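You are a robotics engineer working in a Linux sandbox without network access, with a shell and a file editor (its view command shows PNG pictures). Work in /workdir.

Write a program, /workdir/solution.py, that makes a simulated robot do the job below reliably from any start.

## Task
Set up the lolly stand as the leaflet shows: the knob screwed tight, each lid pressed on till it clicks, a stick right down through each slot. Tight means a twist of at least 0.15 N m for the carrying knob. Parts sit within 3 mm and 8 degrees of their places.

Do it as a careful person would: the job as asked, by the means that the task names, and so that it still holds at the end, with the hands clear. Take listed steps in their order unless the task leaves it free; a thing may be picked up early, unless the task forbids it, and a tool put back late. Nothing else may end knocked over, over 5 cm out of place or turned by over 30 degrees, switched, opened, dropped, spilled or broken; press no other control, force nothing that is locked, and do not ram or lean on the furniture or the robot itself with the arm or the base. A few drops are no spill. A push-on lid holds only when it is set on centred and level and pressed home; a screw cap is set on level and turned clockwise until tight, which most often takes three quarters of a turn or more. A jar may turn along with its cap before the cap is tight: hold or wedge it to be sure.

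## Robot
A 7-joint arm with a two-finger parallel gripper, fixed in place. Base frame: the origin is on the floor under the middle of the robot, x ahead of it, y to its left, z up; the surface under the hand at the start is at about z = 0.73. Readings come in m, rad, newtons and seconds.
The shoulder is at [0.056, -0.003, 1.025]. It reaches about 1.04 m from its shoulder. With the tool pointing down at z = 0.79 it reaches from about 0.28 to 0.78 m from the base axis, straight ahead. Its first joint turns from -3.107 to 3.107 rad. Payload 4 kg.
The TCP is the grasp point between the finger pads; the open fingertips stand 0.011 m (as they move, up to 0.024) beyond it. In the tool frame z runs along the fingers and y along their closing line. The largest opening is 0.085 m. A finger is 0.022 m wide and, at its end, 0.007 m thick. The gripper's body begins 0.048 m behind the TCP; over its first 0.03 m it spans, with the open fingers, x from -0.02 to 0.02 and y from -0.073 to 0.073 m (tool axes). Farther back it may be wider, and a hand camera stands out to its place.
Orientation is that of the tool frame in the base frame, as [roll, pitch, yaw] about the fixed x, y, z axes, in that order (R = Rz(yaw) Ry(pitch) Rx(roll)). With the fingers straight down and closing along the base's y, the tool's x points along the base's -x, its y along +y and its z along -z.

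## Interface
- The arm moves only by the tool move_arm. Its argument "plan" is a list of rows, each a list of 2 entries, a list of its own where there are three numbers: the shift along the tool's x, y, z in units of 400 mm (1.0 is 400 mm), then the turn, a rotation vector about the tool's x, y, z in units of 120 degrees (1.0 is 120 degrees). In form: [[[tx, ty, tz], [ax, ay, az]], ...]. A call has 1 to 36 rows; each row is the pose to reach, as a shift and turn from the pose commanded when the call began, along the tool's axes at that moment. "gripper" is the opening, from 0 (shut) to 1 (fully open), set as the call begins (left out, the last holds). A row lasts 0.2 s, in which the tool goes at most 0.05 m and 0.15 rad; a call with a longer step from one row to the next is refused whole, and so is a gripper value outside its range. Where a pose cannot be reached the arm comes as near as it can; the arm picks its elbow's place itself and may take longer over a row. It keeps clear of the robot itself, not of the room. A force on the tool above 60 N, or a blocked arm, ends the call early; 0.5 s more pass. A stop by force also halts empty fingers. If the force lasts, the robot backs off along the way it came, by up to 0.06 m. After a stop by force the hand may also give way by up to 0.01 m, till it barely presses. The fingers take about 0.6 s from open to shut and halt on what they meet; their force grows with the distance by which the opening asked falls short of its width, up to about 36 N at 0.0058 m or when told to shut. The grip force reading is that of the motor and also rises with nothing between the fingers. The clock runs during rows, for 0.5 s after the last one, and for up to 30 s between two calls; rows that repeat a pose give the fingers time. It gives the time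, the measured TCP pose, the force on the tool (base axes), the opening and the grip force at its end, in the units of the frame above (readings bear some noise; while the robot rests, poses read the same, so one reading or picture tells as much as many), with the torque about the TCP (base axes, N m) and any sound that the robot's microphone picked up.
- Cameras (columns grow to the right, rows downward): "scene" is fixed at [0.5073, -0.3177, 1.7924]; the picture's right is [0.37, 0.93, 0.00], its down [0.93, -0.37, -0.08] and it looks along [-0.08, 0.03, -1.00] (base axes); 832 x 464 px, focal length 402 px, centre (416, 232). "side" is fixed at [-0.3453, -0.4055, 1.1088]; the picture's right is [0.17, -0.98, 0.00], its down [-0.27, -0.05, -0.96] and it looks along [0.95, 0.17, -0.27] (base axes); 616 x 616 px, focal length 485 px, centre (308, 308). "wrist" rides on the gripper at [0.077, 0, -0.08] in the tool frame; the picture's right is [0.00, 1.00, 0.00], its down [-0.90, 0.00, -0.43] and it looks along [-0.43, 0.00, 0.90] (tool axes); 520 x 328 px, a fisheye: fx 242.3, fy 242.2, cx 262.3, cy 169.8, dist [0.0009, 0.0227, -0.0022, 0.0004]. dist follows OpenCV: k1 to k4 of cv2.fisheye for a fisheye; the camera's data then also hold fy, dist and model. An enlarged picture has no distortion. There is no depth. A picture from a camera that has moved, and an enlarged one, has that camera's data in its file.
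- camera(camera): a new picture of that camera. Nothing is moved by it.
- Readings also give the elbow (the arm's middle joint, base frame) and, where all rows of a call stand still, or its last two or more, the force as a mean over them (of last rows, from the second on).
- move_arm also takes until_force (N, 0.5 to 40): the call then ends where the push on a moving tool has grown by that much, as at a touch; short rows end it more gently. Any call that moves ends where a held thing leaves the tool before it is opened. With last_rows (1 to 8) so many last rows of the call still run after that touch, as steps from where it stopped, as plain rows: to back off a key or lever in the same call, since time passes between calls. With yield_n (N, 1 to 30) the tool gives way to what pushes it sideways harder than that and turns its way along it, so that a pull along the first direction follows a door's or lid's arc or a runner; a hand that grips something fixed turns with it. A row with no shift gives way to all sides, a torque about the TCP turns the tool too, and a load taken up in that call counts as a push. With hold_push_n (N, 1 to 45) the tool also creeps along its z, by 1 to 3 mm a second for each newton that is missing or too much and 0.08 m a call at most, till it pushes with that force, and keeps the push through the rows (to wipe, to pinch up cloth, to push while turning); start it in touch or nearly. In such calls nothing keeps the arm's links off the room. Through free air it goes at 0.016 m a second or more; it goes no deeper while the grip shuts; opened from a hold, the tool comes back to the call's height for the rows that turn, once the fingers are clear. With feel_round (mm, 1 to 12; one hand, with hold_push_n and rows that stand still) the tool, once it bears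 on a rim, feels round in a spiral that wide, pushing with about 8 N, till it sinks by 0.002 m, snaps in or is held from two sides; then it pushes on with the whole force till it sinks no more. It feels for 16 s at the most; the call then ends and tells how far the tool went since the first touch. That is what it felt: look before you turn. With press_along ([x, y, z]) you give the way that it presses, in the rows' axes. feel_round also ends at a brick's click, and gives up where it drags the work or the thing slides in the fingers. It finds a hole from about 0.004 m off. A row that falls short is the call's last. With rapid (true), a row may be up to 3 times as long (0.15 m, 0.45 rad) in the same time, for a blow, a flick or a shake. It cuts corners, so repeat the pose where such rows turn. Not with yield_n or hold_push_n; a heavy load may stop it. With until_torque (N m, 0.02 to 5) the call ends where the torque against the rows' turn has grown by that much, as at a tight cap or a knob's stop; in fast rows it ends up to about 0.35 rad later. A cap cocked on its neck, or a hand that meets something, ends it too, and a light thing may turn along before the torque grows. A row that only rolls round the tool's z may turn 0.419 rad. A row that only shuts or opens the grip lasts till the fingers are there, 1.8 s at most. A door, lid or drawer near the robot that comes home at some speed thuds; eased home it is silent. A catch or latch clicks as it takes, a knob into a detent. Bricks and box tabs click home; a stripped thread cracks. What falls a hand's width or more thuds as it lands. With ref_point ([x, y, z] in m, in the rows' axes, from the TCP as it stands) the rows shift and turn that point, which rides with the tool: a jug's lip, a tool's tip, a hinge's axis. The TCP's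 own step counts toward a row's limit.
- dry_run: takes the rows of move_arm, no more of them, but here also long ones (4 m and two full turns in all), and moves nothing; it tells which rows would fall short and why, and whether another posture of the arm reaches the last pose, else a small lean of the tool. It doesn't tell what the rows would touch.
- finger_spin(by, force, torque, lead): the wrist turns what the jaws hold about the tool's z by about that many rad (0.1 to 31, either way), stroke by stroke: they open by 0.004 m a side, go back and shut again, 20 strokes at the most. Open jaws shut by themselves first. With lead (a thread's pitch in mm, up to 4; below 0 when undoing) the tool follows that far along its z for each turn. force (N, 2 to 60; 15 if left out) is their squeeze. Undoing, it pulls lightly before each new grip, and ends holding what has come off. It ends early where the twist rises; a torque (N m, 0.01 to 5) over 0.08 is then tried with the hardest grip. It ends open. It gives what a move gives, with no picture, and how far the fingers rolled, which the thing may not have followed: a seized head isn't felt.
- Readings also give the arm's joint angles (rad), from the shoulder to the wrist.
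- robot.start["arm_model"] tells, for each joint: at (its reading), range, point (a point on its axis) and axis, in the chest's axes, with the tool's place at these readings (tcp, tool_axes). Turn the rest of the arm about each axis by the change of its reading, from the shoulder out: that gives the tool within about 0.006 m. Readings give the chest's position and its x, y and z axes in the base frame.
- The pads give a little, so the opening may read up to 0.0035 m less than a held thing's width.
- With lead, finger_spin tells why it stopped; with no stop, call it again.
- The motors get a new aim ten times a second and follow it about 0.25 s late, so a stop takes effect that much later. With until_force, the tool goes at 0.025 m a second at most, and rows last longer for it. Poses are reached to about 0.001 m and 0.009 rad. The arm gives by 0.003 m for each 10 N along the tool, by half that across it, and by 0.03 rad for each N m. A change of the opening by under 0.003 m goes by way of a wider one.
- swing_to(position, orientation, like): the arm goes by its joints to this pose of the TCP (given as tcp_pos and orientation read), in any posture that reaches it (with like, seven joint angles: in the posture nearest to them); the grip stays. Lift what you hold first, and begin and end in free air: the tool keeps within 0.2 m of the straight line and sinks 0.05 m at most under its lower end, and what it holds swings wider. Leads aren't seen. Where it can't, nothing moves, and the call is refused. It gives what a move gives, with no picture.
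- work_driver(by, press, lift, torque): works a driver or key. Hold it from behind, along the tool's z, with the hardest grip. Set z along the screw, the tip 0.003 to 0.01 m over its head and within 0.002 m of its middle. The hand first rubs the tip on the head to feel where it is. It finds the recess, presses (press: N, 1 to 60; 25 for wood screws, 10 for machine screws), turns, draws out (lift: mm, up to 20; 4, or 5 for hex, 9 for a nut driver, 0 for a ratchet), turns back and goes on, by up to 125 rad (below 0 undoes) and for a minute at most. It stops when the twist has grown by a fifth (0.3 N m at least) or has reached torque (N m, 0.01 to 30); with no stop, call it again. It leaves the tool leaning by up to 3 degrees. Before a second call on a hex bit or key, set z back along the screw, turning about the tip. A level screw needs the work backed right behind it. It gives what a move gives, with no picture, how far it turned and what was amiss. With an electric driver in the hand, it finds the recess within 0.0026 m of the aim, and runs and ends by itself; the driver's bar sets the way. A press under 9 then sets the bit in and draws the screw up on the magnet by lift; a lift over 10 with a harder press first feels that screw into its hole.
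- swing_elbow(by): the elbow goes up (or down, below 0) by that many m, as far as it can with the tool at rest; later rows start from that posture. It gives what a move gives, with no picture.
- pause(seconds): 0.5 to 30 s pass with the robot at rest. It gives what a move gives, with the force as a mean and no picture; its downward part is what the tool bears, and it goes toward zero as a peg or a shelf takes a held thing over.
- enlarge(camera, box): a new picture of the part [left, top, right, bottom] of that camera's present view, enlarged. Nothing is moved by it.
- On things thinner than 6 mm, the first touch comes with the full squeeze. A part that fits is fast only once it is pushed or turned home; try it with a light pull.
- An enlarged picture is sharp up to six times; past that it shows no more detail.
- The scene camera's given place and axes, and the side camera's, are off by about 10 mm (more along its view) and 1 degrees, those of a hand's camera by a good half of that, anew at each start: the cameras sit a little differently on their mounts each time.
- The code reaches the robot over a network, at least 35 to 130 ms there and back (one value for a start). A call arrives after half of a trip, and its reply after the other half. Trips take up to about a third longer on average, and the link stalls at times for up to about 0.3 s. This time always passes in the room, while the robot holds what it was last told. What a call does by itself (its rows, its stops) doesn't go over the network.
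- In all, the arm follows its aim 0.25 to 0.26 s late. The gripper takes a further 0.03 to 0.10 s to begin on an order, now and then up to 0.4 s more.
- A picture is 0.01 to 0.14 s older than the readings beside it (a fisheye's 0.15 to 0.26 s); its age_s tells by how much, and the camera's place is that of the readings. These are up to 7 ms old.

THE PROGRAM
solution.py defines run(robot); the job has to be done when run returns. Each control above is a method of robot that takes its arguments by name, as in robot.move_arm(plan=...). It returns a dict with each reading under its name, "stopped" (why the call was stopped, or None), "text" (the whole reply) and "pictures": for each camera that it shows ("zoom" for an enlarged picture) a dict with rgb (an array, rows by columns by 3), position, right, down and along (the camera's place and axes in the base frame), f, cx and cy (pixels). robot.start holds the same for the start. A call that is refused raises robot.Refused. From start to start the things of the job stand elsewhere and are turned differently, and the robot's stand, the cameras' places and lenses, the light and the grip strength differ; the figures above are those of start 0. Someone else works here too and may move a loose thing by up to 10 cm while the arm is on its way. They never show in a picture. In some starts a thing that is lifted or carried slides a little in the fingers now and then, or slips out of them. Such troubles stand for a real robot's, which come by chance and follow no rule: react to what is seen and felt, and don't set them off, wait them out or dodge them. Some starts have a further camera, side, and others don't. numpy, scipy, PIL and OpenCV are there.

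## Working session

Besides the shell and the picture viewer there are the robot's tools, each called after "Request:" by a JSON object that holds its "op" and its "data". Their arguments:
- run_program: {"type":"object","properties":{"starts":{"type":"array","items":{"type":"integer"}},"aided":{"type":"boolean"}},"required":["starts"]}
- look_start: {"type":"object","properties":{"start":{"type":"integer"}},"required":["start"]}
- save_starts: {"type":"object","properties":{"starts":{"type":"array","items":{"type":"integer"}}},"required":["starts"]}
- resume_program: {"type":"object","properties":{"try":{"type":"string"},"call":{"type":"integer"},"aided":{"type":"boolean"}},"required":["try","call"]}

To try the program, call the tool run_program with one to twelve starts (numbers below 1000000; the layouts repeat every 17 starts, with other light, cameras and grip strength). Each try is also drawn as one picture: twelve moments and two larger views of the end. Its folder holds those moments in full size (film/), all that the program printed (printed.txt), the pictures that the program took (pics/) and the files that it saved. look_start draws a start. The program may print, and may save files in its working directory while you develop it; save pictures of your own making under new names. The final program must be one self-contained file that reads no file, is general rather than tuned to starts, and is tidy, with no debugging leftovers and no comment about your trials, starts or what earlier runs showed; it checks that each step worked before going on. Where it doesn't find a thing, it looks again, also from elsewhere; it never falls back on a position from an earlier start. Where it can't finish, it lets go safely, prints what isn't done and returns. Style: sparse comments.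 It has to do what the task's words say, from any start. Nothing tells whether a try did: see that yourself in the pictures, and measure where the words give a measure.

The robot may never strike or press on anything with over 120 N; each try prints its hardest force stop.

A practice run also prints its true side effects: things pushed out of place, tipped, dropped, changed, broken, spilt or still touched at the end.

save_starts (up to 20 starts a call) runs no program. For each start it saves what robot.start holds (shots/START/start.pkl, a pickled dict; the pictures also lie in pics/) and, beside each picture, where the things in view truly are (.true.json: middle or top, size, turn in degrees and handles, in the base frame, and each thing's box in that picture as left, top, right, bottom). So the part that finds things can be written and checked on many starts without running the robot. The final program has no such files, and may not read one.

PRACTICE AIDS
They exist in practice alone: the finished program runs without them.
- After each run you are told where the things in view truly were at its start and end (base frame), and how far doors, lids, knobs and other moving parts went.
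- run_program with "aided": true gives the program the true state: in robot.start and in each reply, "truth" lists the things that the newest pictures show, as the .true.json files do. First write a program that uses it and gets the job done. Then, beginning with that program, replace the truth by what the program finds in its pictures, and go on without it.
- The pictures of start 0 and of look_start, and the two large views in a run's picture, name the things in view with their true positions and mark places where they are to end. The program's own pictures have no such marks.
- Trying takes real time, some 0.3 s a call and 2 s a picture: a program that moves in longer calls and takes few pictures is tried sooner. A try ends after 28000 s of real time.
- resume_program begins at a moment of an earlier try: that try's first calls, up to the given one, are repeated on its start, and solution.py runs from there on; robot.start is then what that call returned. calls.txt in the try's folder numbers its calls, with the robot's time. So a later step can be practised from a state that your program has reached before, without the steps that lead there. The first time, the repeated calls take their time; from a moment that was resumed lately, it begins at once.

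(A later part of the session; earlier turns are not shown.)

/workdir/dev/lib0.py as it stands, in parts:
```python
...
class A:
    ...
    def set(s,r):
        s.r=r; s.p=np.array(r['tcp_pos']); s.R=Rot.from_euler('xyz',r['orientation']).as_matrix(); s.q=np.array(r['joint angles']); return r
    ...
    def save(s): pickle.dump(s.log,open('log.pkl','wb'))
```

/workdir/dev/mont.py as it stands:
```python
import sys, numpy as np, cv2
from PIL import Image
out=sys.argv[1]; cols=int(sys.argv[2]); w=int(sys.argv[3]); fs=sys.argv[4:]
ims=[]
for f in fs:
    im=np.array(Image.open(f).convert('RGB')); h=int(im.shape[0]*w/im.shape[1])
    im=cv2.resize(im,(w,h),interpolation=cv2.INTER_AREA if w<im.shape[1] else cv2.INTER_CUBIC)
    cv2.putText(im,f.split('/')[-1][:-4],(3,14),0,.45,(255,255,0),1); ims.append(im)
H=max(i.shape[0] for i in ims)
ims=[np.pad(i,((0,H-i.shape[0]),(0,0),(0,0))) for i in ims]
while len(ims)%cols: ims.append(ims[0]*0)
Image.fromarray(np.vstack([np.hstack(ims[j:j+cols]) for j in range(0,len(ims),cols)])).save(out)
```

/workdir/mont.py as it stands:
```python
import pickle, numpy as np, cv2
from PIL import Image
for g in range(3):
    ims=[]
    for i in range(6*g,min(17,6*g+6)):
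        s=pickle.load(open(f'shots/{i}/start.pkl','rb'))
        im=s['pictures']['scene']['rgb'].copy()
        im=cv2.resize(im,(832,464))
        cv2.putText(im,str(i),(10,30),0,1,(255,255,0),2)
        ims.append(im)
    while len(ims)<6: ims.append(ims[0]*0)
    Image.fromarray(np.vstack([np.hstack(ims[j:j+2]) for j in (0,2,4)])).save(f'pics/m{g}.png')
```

Request:
{"op": "run_program", "data": {"starts": [4], "aided": true}}

```text
start 4: the program ran to its end; ended at 225 s after 189 calls; force stops 0; side effects: none; picture: runs/004_start4/film.png
truly, at the start (base frame, m): lolly stand base middle [0.639, 0.005, 0.777], turned -109.0 degrees; ring holder middle [0.725, 0.258, 0.741], turned -60.0 degrees; lolly mould middle [0.587, -0.176, 0.767], turned 35.0 degrees; lolly stick middle [0.725, -0.139, 0.795], turned 0.0 degrees; lolly mould middle [0.422, -0.062, 0.767], turned -58.0 degrees; lolly stick middle [0.725, -0.171, 0.795], turned 0.0 degrees; lolly mould middle [0.451, -0.198, 0.767], turned 101.0 degrees; lolly stick middle [0.725, -0.205, 0.795], turned 0.0 degrees; lolly mould middle [0.525, -0.286, 0.767], turned -149.0 degrees; lolly stick middle [0.725, -0.235, 0.795], turned 0.0 degrees; lolly mould middle [0.875, -0.272, 0.767], turned 43.0 degrees; lolly stick middle [0.725, -0.269, 0.795], turned 0.0 degrees; lolly mould middle [0.608, -0.313, 0.767], turned 14.0 degrees; lolly stick middle [0.725, -0.299, 0.795], turned 0.0 degrees; carrying knob middle [0.472, 0.073, 0.759], turned -114.0 degrees; mould lid middle [0.443, 0.314, 0.741], turned 113.0 degrees
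truly, at the end (base frame, m): lolly stand base middle [0.639, 0.005, 0.777], turned -109.0 degrees; ring holder middle [0.725, 0.258, 0.741], turned -60.0 degrees; lolly mould middle [0.587, -0.176, 0.767], turned 35.0 degrees; lolly stick middle [0.725, -0.139, 0.795], turned 0.0 degrees; lolly mould middle [0.422, -0.062, 0.767], turned -58.0 degrees; lolly stick middle [0.725, -0.171, 0.795], turned 0.0 degrees; lolly mould middle [0.451, -0.198, 0.767], turned 101.0 degrees; lolly stick middle [0.725, -0.205, 0.795], turned 0.0 degrees; lolly mould middle [0.525, -0.286, 0.767], turned -149.0 degrees; lolly stick middle [0.725, -0.235, 0.795], turned 0.0 degrees; lolly mould middle [0.875, -0.272, 0.767], turned 43.0 degrees; lolly stick middle [0.725, -0.269, 0.795], turned 0.0 degrees; lolly mould middle [0.608, -0.313, 0.767], turned 14.0 degrees; lolly stick middle [0.725, -0.299, 0.795], turned 0.0 degrees; carrying knob middle [0.472, 0.073, 0.759], turned -114.0 degrees; mould lid middle [0.443, 0.314, 0.741], turned 113.0 degrees
613, 1.831, 3.061] [0.2624, -0.3688, 1.051] None [-0.1, -1.0, -0.2]
go [ 0.6958 -0.211   0.9554] err mm [-155.8   56.8  -35.6] rot [-0.034 -0.192  2.174] [-1.035, 1.524, -2.124, 1.831, 1.613, 1.831, 3.061] [0.2624, -0.3688, 1.051] None [0.1, 0.3, -0.6]
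zoom stick 157 175 100 1.80 times; it has an f, cx and cy of its own (520, 520, 3) 436.1 531.2 244.5 [ 0.6187  0.2943 -0.7284] [ 0.6169  0.2964 -0.729 ]
go [ 0.54   -0.1542  0.92  ] err mm [-0.1  0.  -0.3] rot [0.002 0.    0.002] [-1.042, 1.513, -2.11, 1.831, 1.604, 1.815, 3.061] [0.2586, -0.3712, 1.0533] None [0.1, 0.7, -0.2]
go [ 0.7251 -0.3093  0.9664] err mm [-185.1  155.1  -46.5] rot [0.396 0.009 0.837] [-1.042, 1.513, -2.11, 1.831, 1.606, 1.815, 3.061] [0.2586, -0.3712, 1.0533] None [-0.7, -1.0, 0.9]
go [ 0.7251 -0.3093  0.9664] err mm [-185.1  155.1  -46.6] rot [0.396 0.009 0.837] [-1.042, 1.513, -2.11, 1.831, 1.606, 1.815, 3.061] [0.2586, -0.3712, 1.0533] None [0.2, -0.1, 1.0]
zoom stick 157 175 100 1.80 times; it has an f, cx and cy of its own (520, 520, 3) 436.8 531.2 247.4 [ 0.6187  0.2945 -0.7283] [ 0.6174  0.2957 -0.7289]
go [ 0.54   -0.1542  0.92  ] err mm [ 0.1 -0.2  0.1] rot [0.002 0.    0.002] [-1.054, 1.494, -2.086, 1.831, 1.59, 1.785, 3.061] [0.2564, -0.3744, 1.061] None [0.0, 0.0, -0.1]
go [ 0.62   -0.2832  0.9451] err mm [-79.2 128.1 -25.1] rot [ 0.146  0.101 -0.176] [-1.03, 1.532, -2.135, 1.827, 1.621, 1.845, 3.065] [0.267, -0.3676, 1.0468] None [-1.6, -0.5, 0.3]
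go [ 0.62   -0.2832  0.9451] err mm [-79.2 128.1 -24.9] rot [ 0.148  0.102 -0.169] [-1.028, 1.531, -2.133, 1.829, 1.621, 1.845, 3.054] [0.2645, -0.3691, 1.0468] None [0.0, -0.1, 0.5]
zoom stick 159 176 100 1.81 times; it has an f, cx and cy of its own (520, 520, 3) 439.5 527.6 241.4 [ 0.6206  0.2892 -0.7288] [ 0.6207  0.2889 -0.7289]
go [ 0.5 -0.1  1.1] err mm [  40.8  -55.1 -179.9] rot [ 0.341 -0.134  1.152] [-1.028, 1.531, -2.133, 1.829, 1.621, 1.845, 3.054] [0.2645, -0.3691, 1.0468] None [-0.4, 0.4, 0.6]
go [0.5  0.   1.15] err mm [  40.8 -155.2 -229.9] rot [-0.181 -0.094  2.463] [-1.028, 1.531, -2.133, 1.829, 1.621, 1.845, 3.054] [0.2645, -0.3691, 1.0468] None [0.2, -0.2, 0.8]
go [0.5  0.15 1.15] err mm [  39.7 -305.8 -230. ] rot [-0.407  0.1    2.802] [-1.049, 1.504, -2.098, 1.831, 1.599, 1.803, 3.054] [0.2596, -0.372, 1.0566] None [0.1, 0.1, 0.3]
go [ 0.5  -0.2   1.15] err mm [  39.9   44.4 -229.9] rot [-0.209 -0.334  2.088] [-1.049, 1.504, -2.1, 1.831, 1.599, 1.803, 3.054] [0.2596, -0.372, 1.0566] None [-0.2, -0.1, 0.4]
```

```bash
cd /workdir; R=runs/004_start4; grep -E 'settle|^0|low|refused' $R/printed.txt | head -30; grep '^go' $R/printed.txt | awk '{print}' | cut -c1-150 | sed -n '8,60p' | grep -E '[0-9]{2}\.[0-9] ' | head; python3 - <<'E'
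import pickle, numpy as np, cv2
from PIL import Image
L=pickle.load(open('runs/004_start4/log.pkl','rb'))
print([(i,l['tag']) for i,l in enumerate(L)])
import os; os.makedirs('pics/d4',exist_ok=True)
for i,l in enumerate(L):
    Image.fromarray(l['pic']['rgb']).save(f'pics/d4/{i:02d}{l["tag"]}.png')
    if l['cam']=='wrist':
        p=l['pic']; Rc=np.array([p['right'],p['down'],p['along']]).T
        if i<14: print(i,(l['R'].T@(p['position']-l['p'])).round(4),(l['R'].T@Rc[:,2]).round(4),(l['R'].T@Rc[:,0]).round(4))
E
python3 dev/mont.py pics/a.png 3 560 pics/d4/0[0-8]*.png
```

```text
  settle 8.9 [0.5004, 0.0001, 1.0] [-3.139, 0.004, 0.005] [-0.3, 0.3, 0.3] [-0.02, 0.01, -0.02]
  settle 9.9 [0.5004, 0.0001, 1.0] [-3.139, 0.004, 0.005] [-0.5, -0.1, 0.2] [0.0, 0.01, 0.03]
  settle 11.0 [0.5004, 0.0001, 1.0] [-3.139, 0.004, 0.005] [-0.1, 0.8, 0.2] [-0.02, 0.01, 0.02]
  settle 12.1 [0.5004, 0.0001, 1.0] [-3.139, 0.004, 0.005] [-0.1, -0.1, 0.4] [0.01, 0.01, -0.02]
0.0513 0.1
refused wfing 337 is not a number from 0 to 328
0.0253 0.0
refused wfing 337 is not a number from 0 to 328
0.0 31.3
refused wfing 337 is not a number from 0 to 328
  settle 53.1 [0.6733, 0.005, 0.9139] [-3.141, 0.0, 0.003] [-0.1, 0.0, -0.3] [-0.01, 0.01, -0.02]
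  settle 54.1 [0.6733, 0.0049, 0.9138] [-3.141, 0.0, 0.003] [0.5, -0.3, -0.5] [0.0, -0.02, 0.01]
  settle 55.2 [0.6733, 0.005, 0.9138] [-3.141, 0.0, 0.003] [0.2, -0.8, 0.0] [-0.01, -0.01, 0.0]
  settle 56.3 [0.6733, 0.005, 0.9138] [-3.141, 0.0, 0.003] [-0.7, -0.1, -0.6] [-0.01, -0.02, -0.05]
  settle 60.1 [0.6489, 0.0386, 0.9143] [3.136, -0.002, 1.291] [-0.3, -0.3, -0.5] [-0.01, 0.02, 0.0]
  settle 61.2 [0.6489, 0.0386, 0.9144] [3.135, -0.002, 1.292] [-0.1, 0.8, -0.2] [-0.01, -0.02, -0.01]
  settle 62.2 [0.6489, 0.0386, 0.9144] [3.137, -0.002, 1.291] [-0.6, -0.1, -0.3] [0.01, 0.02, -0.02]
  settle 63.3 [0.6489, 0.0386, 0.9144] [3.137, -0.002, 1.291] [-0.2, -0.4, 1.5] [-0.04, -0.02, 0.02]
  settle 68.8 [0.5541, 0.0692, 0.9264] [-3.14, 0.295, 2.506] [0.1, 0.0, 0.5] [0.02, 0.0, -0.01]
  settle 69.8 [0.5541, 0.0692, 0.9263] [-3.14, 0.295, 2.506] [-0.3, -0.4, -0.4] [0.02, 0.02, 0.02]
  settle 70.9 [0.5541, 0.0692, 0.9263] [-3.14, 0.295, 2.506] [0.5, 0.1, 1.1] [-0.02, -0.02, -0.03]
  settle 72.0 [0.5541, 0.0692, 0.9263] [-3.14, 0.295, 2.506] [-0.7, 0.7, -0.8] [-0.03, -0.01, 0.01]
[(0, 'hand'), (1, 'hand'), (2, 'hand'), (3, 'fing0.6'), (4, 'fing0.3'), (5, 'fing0'), (6, 'base'), (7, 'post'), (8, 'base'), (9, 'post'), (10, 'base'), (11, 'post'), (12, 'base'), (13, 'post'), (14, 'base'), (15, 'post'), (16, 'base'), (17, 'post'), (18, 'base'), (19, 'post'), (20, 'base'), (21, 'post'), (22, 'holder'), (23, 'hub'), (24, 'holder'), (25, 'hub'), (26, 'holder'), (27, 'hub'), (28, 'holder'), (29, 'hub'), (30, 'knob'), (31, 'knob'), (32, 'knob'), (33, 'knob'), (34, 'lid'), (35, 'lid'), (36, 'lid'), (37, 'mould'), (38, 'mould'), (39, 'mould'), (40, 'mould'), (41, 'stick'), (42, 'stick'), (43, 'stick'), (44, 'survey'), (45, 'survey'), (46, 'survey')]
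6 [ 0.0772 -0.0008 -0.0805] [-0.4281  0.0011  0.9037] [ 7.e-04  1.e+00 -9.e-04]
7 [ 0.0772 -0.0008 -0.0805] [-0.4281  0.0011  0.9037] [ 7.e-04  1.e+00 -9.e-04]
8 [ 0.0774 -0.0004 -0.0804] [-0.4295  0.0035  0.9031] [ 4.0e-04  1.0e+00 -3.6e-03]
9 [ 0.0774 -0.0004 -0.0804] [-0.4295  0.0035  0.9031] [ 4.0e-04  1.0e+00 -3.6e-03]
10 [ 0.0771  0.0005 -0.0804] [-4.324e-01  8.000e-04  9.017e-01] [-2.e-04  1.e+00 -1.e-03]
11 [ 0.0771  0.0005 -0.0804] [-4.324e-01  8.000e-04  9.017e-01] [-2.e-04  1.e+00 -1.e-03]
12 [ 0.0775 -0.0001 -0.0802] [-0.4291  0.0017  0.9033] [ 4.000e-04  9.999e-01 -1.700e-03]
13 [ 0.0775 -0.0002 -0.0803] [-0.4291  0.0017  0.9033] [ 4.0e-04  1.0e+00 -1.7e-03]
```

View /workdir/pics/a.png

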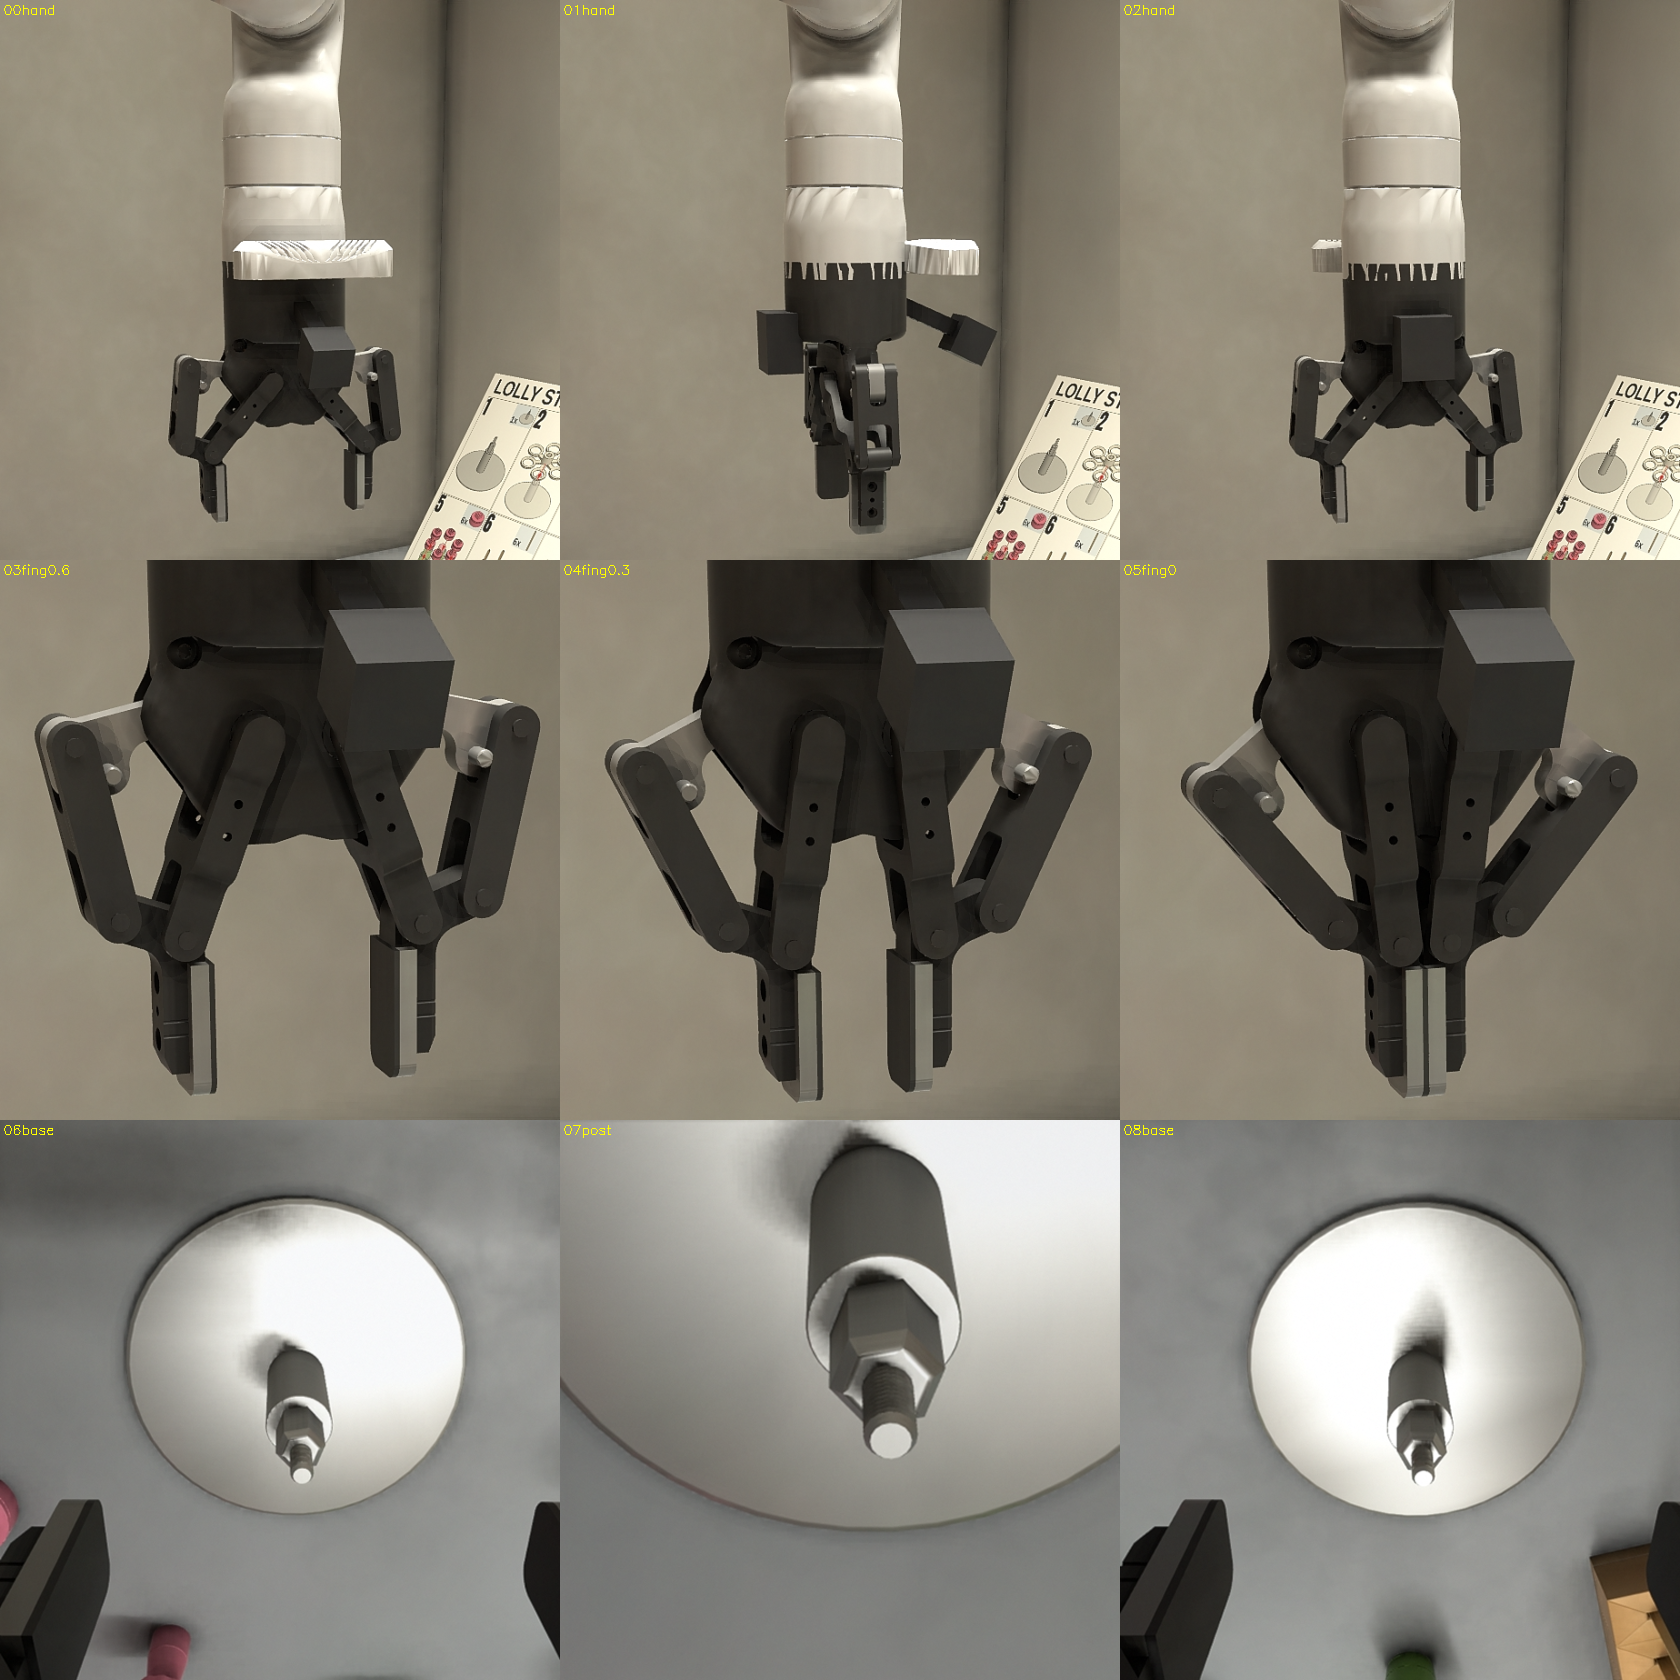

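```bash
cd /workdir; python3 dev/mont.py pics/a.png 4 420 pics/d4/{11,13,17,19,22,24,26,27,31,32,33,35,36,37,38,39}*.png
```

```text
(no output)
```

View /workdir/pics/a.png

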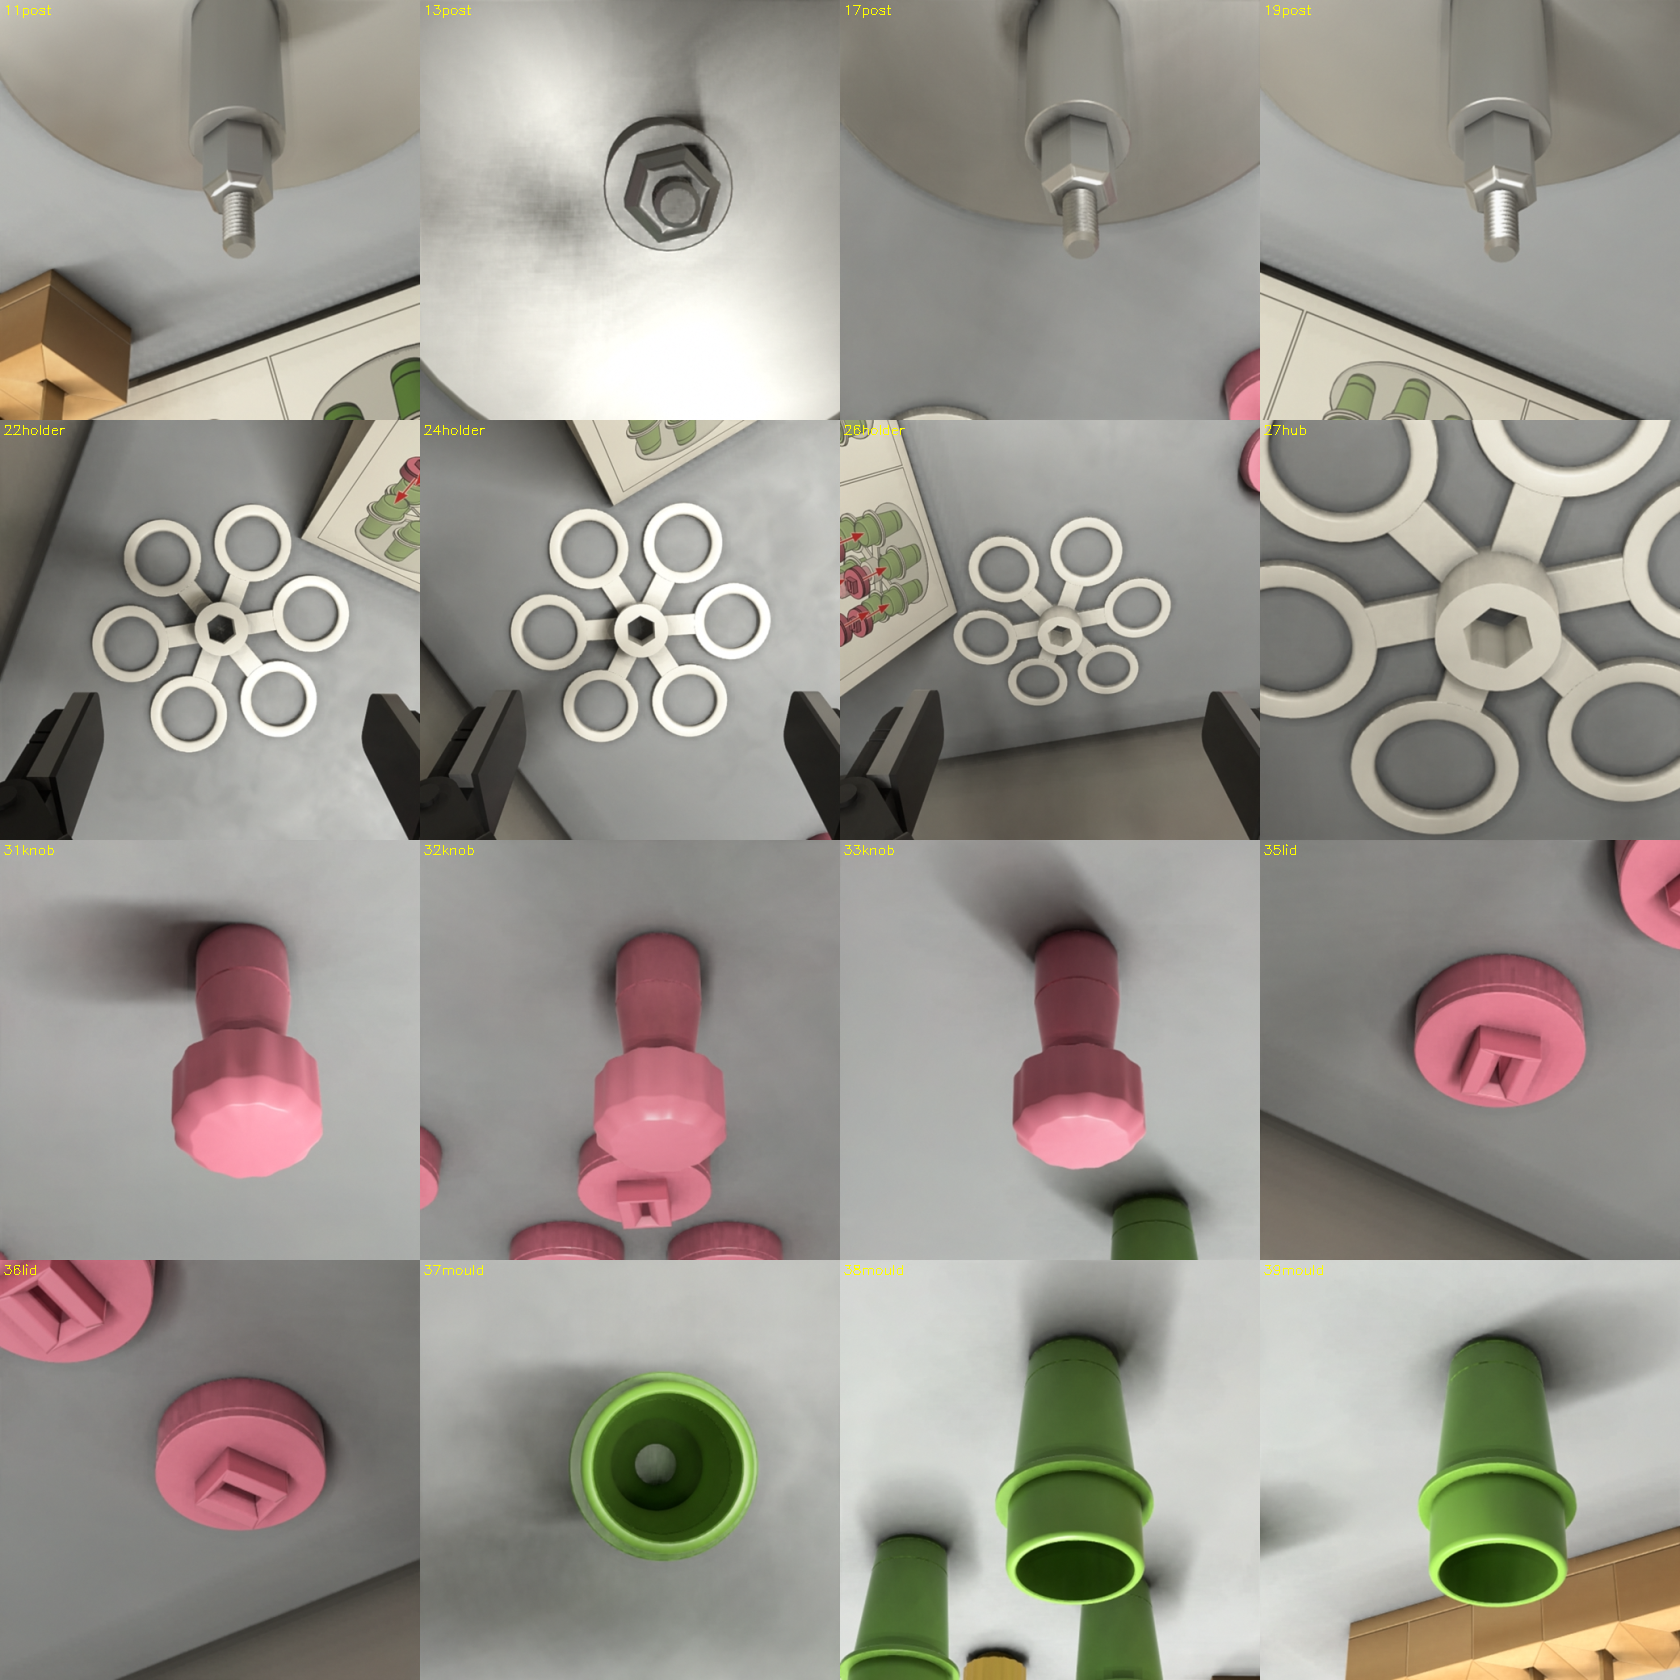

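```bash
cd /workdir; cat > dev/geo0.py <<'E'
import pickle, numpy as np, cv2, sys
from scipy.spatial.transform import Rotation as Rot
from scipy.optimize import least_squares
from scipy.ndimage import map_coordinates
from PIL import Image
np.set_printoptions(precision=4,suppress=True,linewidth=160)
class View:
    def __init__(s,p):
        s.rgb=p['rgb']; s.p0=np.array(p['position']); u,_,vt=np.linalg.svd(np.array([p['right'],p['down'],p['along']]).T); s.R0=u@vt
        s.f=p['f']; s.c=np.array([p['cx'],p['cy']])
        im=cv2.GaussianBlur(s.rgb.astype(np.float32),(0,0),.8); r,g,b=im[...,0],im[...,1],im[...,2]
        s.ch={'L':im.mean(2),'G':g-b,'P':r-g}
    def pose(s,m): return s.p0+s.R0@m[:3], s.R0@Rot.from_rotvec(m[3:6]).as_matrix()
    def proj(s,P,m):
        p,R=s.pose(m); d=(P-p)@R
        return s.c-.5+s.f*(1+m[6])*d[:,:2]/d[:,2:], d[:,2]
def circ(r,z,n=48,c=(0,0),out=1,ch='L',pol=0,rho=0):
    a=(np.arange(n)+.5)*2*np.pi/n; e=np.c_[np.cos(a),np.sin(a),0*a]
    return dict(P=e*r+[c[0],c[1],z],T=np.c_[-e[:,1],e[:,0],0*a],N=e*out,ch=[ch]*n,pol=np.full(n,pol),rho=np.full(n,rho,float))
def seg(A,B,N,n=6,ch='L',pol=0):
    A,B=np.array(A,float),np.array(B,float); t=(np.arange(n)[:,None]+1)/(n+1)
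    return dict(P=A+(B-A)*t,T=np.tile((B-A)/np.linalg.norm(B-A),(n,1)),N=np.tile(N,(n,1)),ch=[ch]*n,pol=np.full(n,pol),rho=np.zeros(n))
def sides(r0,z0,r1,z1,eye,ch,pol,n=6):
    a=np.arctan2(eye[1],eye[0]); d=np.hypot(*eye[:2]); k=(r1-r0)/(z1-z0); c=np.clip((r0+k*(eye[2]-z0))/d,-.999,.999); o=[]
    for s in(1,-1):
        b=a+s*np.arccos(c); e=np.array([np.cos(b),np.sin(b),0])
        o.append(seg(e*r0+[0,0,z0],e*r1+[0,0,z1],e,n,ch,pol))
    return o
def poly(V,z,out=1,n=6,**k):
    o=[]
    for A,B in zip(V,np.roll(V,-1,0)):
        t=(B-A)/np.linalg.norm(B-A); o.append(seg([*A,z],[*B,z],np.array([t[1],-t[0],0])*out,n,**k))
    return o
def hexa(af): a=np.radians(30+60*np.arange(6)); return np.c_[np.cos(a),np.sin(a)]*af/np.sqrt(3)
def cat(L): return {k:np.concatenate([l[k] for l in L]) for k in L[0]}
def hidden(P,eye,prof,down=False):
    zs,rs=np.array(prof).T; d=eye-P; d/=np.linalg.norm(d,axis=1)[:,None]
    t=np.arange(.0012,.12,.0007)[None,:,None]*(-1 if down else 1); Q=P[:,None]+d[:,None]*t
    return (np.hypot(Q[...,0],Q[...,1])<np.interp(Q[...,2],zs,rs,left=0,right=0)-.0002).any(1)
def sil(e,eye,prof): return ~hidden(e['P'],eye,prof)&~hidden(e['P'],eye,prof,True)
G=dict(hR=.0634,hro=.0246,hri=.0175,hz=.004,hubr=.017,hubz=.022,hex=.017,
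 mb=.0135,mr1=.0165,mf=.022,mfz=.055,mt=.0178,mtz=.0738,mrho=.0012,mu=.019,
 lr=.022,lz=.014,lbx=.01,lby=.0075,lbz=.022,
 kr=.011,kz1=.02,kr2=.009,kh=.0155,khz0=.04,khz1=.054,kt=.012,ktz=.058,
 br=.078,bz=.004,pr=.013,pz=.057,phex=.0165,phz=.073,sr=.003,sz=.094)
def model(kind,g,eye):
    if kind=='holder':
        L=[]
        for k in range(6):
            c=g['hR']*np.array([np.cos(k*np.pi/3),np.sin(k*np.pi/3)])
            L+=[circ(g['hro'],g['hz'],32,c,1,'L',1),circ(g['hri'],g['hz'],24,c,-1,'L',1)]
        e=cat(L); d=eye-e['P']; v=((d*e['N']).sum(1)<0)&((np.hypot(*e['P'][:,:2].T)>g['hR']-.0225))
        e2=cat([circ(g['hubr'],g['hubz'])]+poly(hexa(g['hex']),g['hubz'],-1,pol=1))
        return cat([e,e2]),np.r_[v,np.ones(len(e2['P']),bool)]
    if kind=='mould':
        prof=[(0,g['mb']),(g['mfz']-.0015,g['mr1']),(g['mfz']-.001,g['mf']),(g['mfz']+.001,g['mf']),(g['mfz']+.0015,g['mu']),(g['mtz'],g['mu']),(.075,g['mt'])]
        e=cat([circ(g['mb'],0,ch='G',pol=1),circ(g['mf']-.001,g['mfz'],ch='G',pol=1,rho=.001),circ(g['mt'],g['mtz'],ch='G',pol=1,rho=g['mrho'])]+sides(g['mb'],0,g['mr1'],g['mfz'],eye,'G',1,12)+sides(g['mu'],g['mfz'],g['mu'],g['mtz'],eye,'G',1))
        Q=e['P']+e['N']*e['rho'][:,None]
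        v=~hidden(Q,eye,prof)&~hidden(Q,eye,prof,True)
        e2=circ(g['mt'],g['mtz'],out=-1,pol=1,rho=g['mrho'])
        return cat([e,e2]),np.r_[v,np.ones(48,bool)]
    if kind=='lid':
        prof=[(0,g['lr']),(g['lz'],g['lr'])]
        e=cat([circ(g['lr'],0,ch='P',pol=1),circ(g['lr'],g['lz'],ch='P',pol=1)]+sides(g['lr'],0,g['lr'],g['lz'],eye,'P',1,4)); v=sil(e,eye,prof)
        e1=circ(g['lr'],g['lz'],pol=1); v1=((eye-e1['P'])*e1['N']).sum(1)>.03
        x,y=g['lbx'],g['lby']; e2=cat(poly(np.array([[x,y],[-x,y],[-x,-y],[x,-y]]),g['lbz']))
        return cat([e,e1,e2]),np.r_[v,v1,np.ones(24,bool)]
    if kind=='knob':
        prof=[(0,g['kr']),(g['kz1'],g['kr']),(g['khz0']-.0002,g['kr2']),(g['khz0'],g['kh']),(g['khz1'],g['kh']),(g['ktz'],g['kt'])]
        k=dict(ch='P',pol=1)
        e=cat([circ(g['kr'],0,**k),circ(g['kh'],g['khz0'],**k),circ(g['kh'],g['khz1'],**k),circ(g['kt'],g['ktz'],**k)]+sides(g['kr'],0,g['kr'],g['kz1'],eye,'P',1)+sides(g['kr'],g['kz1'],g['kr2'],g['khz0'],eye,'P',1)+sides(g['kh'],g['khz0'],g['kh'],g['khz1'],eye,'P',1))
        return e,sil(e,eye,prof)
    if kind=='base':
        prof=[(0,g['br']),(g['bz'],g['br']),(g['bz']+.0002,g['pr']),(g['pz'],g['pr']),(g['pz']+.0002,.0095),(g['phz'],.0095),(g['phz']+.003,.004),(g['sz'],.004)]
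        e=cat([circ(g['br'],g['bz'],96),circ(g['pr'],g['pz']),circ(g['sr'],g['sz'],16)]+poly(hexa(g['phex']),g['phz'],n=4)+sides(g['pr'],.005,g['pr'],g['pz'],eye,'L',0,10))
        v=~hidden(e['P']+e['N']*.0005,eye,prof); v[160:184]=((eye-e['P'])*e['N']).sum(1)[160:184]<.0; v[144:160]=True; v[:96]&=((eye-e['P'])*e['N']).sum(1)[:96]<0
        return e,v
def place(e,o):
    R=Rot.from_euler('z',o[3]).as_matrix(); return e['P']@R.T+o[:3],e['T']@R.T,e['N']@R.T
def eyeof(v,m,o): return Rot.from_euler('z',-o[3]).apply(v.pose(m)[0]-o[:3])
def image_edges(v,m,e,o):
    P,T,N=place(e,o); u,d=v.proj(P,m); t=v.proj(P+T*1e-4,m)[0]-u; n=np.c_[t[:,1],-t[:,0]]; n/=np.linalg.norm(n,axis=1)[:,None]
    n*=np.sign(((v.proj(P+N*1e-4,m)[0]-u)*n).sum(1))[:,None]
    return u+n*(e['rho']*v.f/d)[:,None],n
def profiles(v,e,u,n,w):
    t=np.arange(-w-1,w+2); X=u[:,None]+n[:,None]*t[None,:,None]; I=np.zeros(X.shape[:2])
    for c in set(e['ch']):
        k=e['ch']==c; I[k]=map_coordinates(v.ch[c],[X[k,:,1],X[k,:,0]],order=1,mode='nearest')
    g=(I[:,:-2]-I[:,2:])/2; return np.where(e['pol'][:,None]>0,g,abs(g))
def match(v,e,u,n,w):
    g=profiles(v,e,u,n,w); i=np.clip((g*np.exp(-.5*(np.arange(-w,w+1)/w)**2)).argmax(1),1,2*w-1); r=np.arange(len(g))
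    a,b,c=g[r,i-1],g[r,i],g[r,i+1]; d=np.clip((a-c)/(2*(a-2*b+c)-1e-6),-1,1)
    ok=(b>1.5)&(b>=a)&(b>=c)&(u>3).all(1)&(u<516).all(1)
    return u+n*(i-w+d)[:,None],ok
def shift(v,e,vis,u,n,w):
    S=np.zeros((2*w+1,2*w+1)); ww=int(w*1.5); g=np.clip(profiles(v,e,u,n,ww),0,8)[vis]; y,x=np.mgrid[-w:w+1,-w:w+1]
    for gi,ni in zip(g,n[vis]): S+=gi[np.clip(np.round(x*ni[0]+y*ni[1]).astype(int)+ww,0,2*ww)]
    k=np.unravel_index(S.argmax(),S.shape); return np.array([k[1]-w,k[0]-w])
if __name__=='__main__':
    L=pickle.load(open('runs/004_start4/log.pkl','rb'))
    kind={'base':'base','post':'base','holder':'holder','hub':'holder','knob':'knob','lid':'lid','mould':'mould'}
    obs=[(View(l['pic']),kind[l['tag']],i) for i,l in enumerate(L[:40]) if l['tag'] in kind]
    O=dict(base=[.639,.005,.73,np.radians(-109)],holder=[.725,.258,.73,np.radians(-60)],knob=[.472,.073,.73,0],lid=[.443,.314,.73,np.radians(113)],mould=[.587,-.176,.73,0]); O={k:np.array(v) for k,v in O.items()}
    m=np.zeros(7); g=dict(G); gk=list(G); ok_=list(O)
    def unpack(x):
        return x[:7],{k:np.array([x[8+3*i],x[9+3*i],x[7],x[10+3*i]]) for i,k in enumerate(ok_)},dict(zip(gk,x[23:]))
    x0=np.r_[m,.73,np.concatenate([O[k][[0,1,3]] for k in ok_]),[G[k] for k in gk]]; x=x0.copy()
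    for it,w in enumerate((8,8,10,8,6,5,4,3,3)):
        m,O,g=unpack(x); data=[]
        for v,k,i in obs:
            e,vis=model(k,g,eyeof(v,m,O[k])); u,n=image_edges(v,m,e,O[k])
            if it<2: u=u+shift(v,e,vis,u,n,60 if it==0 else 20)
            q,ok=match(v,e,u,n,w); data.append((q,n,ok&vis,eyeof(v,m,O[k])))
        def res(x,split=False):
            m,O,g=unpack(x); r=[]
            for (v,k,i),(q,n,ok,eye) in zip(obs,data):
                e=model2(k,g,eye); r.append(((image_edges(v,m,e,O[k])[0]-q)*n).sum(1)[ok])
            return r if split else np.r_[np.concatenate(r),(x-x0)[23:]*(300 if it>1 else 1e4),x[6]*1e5]
        def model2(k,g,eye):
            global hidden
            h=hidden; hidden=lambda P,*a:np.zeros(len(P),bool); e=model(k,g,eye)[0]; hidden=h; return e
        x=least_squares(res,x,loss='soft_l1' if it<4 else 'cauchy',f_scale=.5,x_scale=1e-3,max_nfev=8).x
        print(it,x[:8],np.median(abs(res(x))),flush=True)
    m,O,g=unpack(x); print(O); print({k:round(v*1e3,2) for k,v in g.items()})
    print([(i,round(float(np.median(abs(r))),2)) for (v,k,i),r in zip(obs,res(x,True))])
    for v,k,i in obs:
        e,vis=model(k,g,eyeof(v,m,O[k])); u,n=image_edges(v,m,e,O[k]); im=v.rgb.copy()
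        for p in u[vis]: cv2.circle(im,tuple((p*16).astype(int)),20,(0,0,255),-1,cv2.LINE_AA,4)
        Image.fromarray(im).save(f'pics/d4/o{i:02d}.png')
    pickle.dump((m,O,g),open('dev/geo.pkl','wb'))
E
time python3 dev/geo0.py;  python3 dev/mont.py pics/a.png 4 420 pics/d4/o{07,11,13,19,06,24,27,31,32,33,35,36,34,37,38,39}*.png
```

```text
0 [-0.0034  0.0007 -0.0018 -0.     -0.0011 -0.     -0.      0.7293] 5.055842267459065
1 [-0.0057  0.0018 -0.003   0.0001 -0.0017 -0.0002 -0.      0.7299] 1.869959613850246
2 [-0.0061  0.0021 -0.004   0.0005 -0.0014 -0.0005 -0.      0.7305] 1.1677439934053768
3 [-0.008   0.0031 -0.0085  0.0034  0.0047 -0.0041  0.      0.7319] 0.5715048081308428
4 [-0.0088  0.0038 -0.0175  0.006   0.0065 -0.0101 -0.      0.7308] 0.4363134973351626
5 [-0.0088  0.0038 -0.0164  0.0058  0.0065 -0.0096  0.      0.7307] 0.3761799230077077
6 [-0.0088  0.0038 -0.0164  0.0058  0.0065 -0.0096  0.      0.7307] 0.34077962602499934
7 [-0.0087  0.0038 -0.0164  0.0058  0.0064 -0.0096  0.      0.7308] 0.30760406863514367
8 [-0.0087  0.0038 -0.0153  0.0058  0.0063 -0.01    0.      0.7309] 0.28799064404730096
{'base': array([ 0.6397,  0.0053,  0.7309, -1.895 ]), 'holder': array([ 0.7256,  0.2588,  0.7309, -1.0455]), 'knob': array([ 0.4726,  0.0734,  0.7309, -0.043 ]), 'lid': array([0.4437, 0.3145, 0.7309, 2.0022]), 'mould': array([ 0.587 , -0.1758,  0.7309,  0.0005])}
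{'hR': np.float64(62.39), 'hro': np.float64(26.08), 'hri': np.float64(19.08), 'hz': np.float64(3.79), 'hubr': np.float64(17.11), 'hubz': np.float64(22.33), 'hex': np.float64(17.08), 'mb': np.float64(13.88), 'mr1': np.float64(18.21), 'mf': np.float64(22.34), 'mfz': np.float64(52.66), 'mt': np.float64(16.22), 'mtz': np.float64(74.83), 'mrho': np.float64(0.18), 'mu': np.float64(18.66), 'lr': np.float64(22.15), 'lz': np.float64(13.53), 'lbx': np.float64(7.75), 'lby': np.float64(13.64), 'lbz': np.float64(27.72), 'kr': np.float64(11.09), 'kz1': np.float64(15.36), 'kr2': np.float64(7.57), 'kh': np.float64(15.83), 'khz0': np.float64(40.35), 'khz1': np.float64(53.59), 'kt': np.float64(11.98), 'ktz': np.float64(57.66), 'br': np.float64(75.82), 'bz': np.float64(7.8), 'pr': np.float64(12.75), 'pz': np.float64(56.55), 'phex': np.float64(15.96), 'phz': np.float64(75.4), 'sr': np.float64(2.98), 'sz': np.float64(93.84)}
[(6, 0.89), (7, 0.78), (8, 0.64), (9, 1.08), (10, 0.51), (11, 0.47), (12, 0.2), (13, 0.72), (14, 0.17), (15, 0.2), (16, 0.65), (17, 0.94), (18, 0.82), (19, 0.76), (20, 0.2), (21, 0.38), (22, 0.14), (23, 0.32), (24, 0.15), (25, 0.2), (26, 0.16), (27, 0.66), (28, 0.17), (29, 0.34), (30, 1.0), (31, 0.39), (32, 0.19), (33, 0.98), (34, 0.25), (35, 0.55), (36, 0.89), (37, 0.16), (38, 0.35), (39, 0.85)]
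real	0m44.383s
user	0m46.185s
sys	0m0.432s
```

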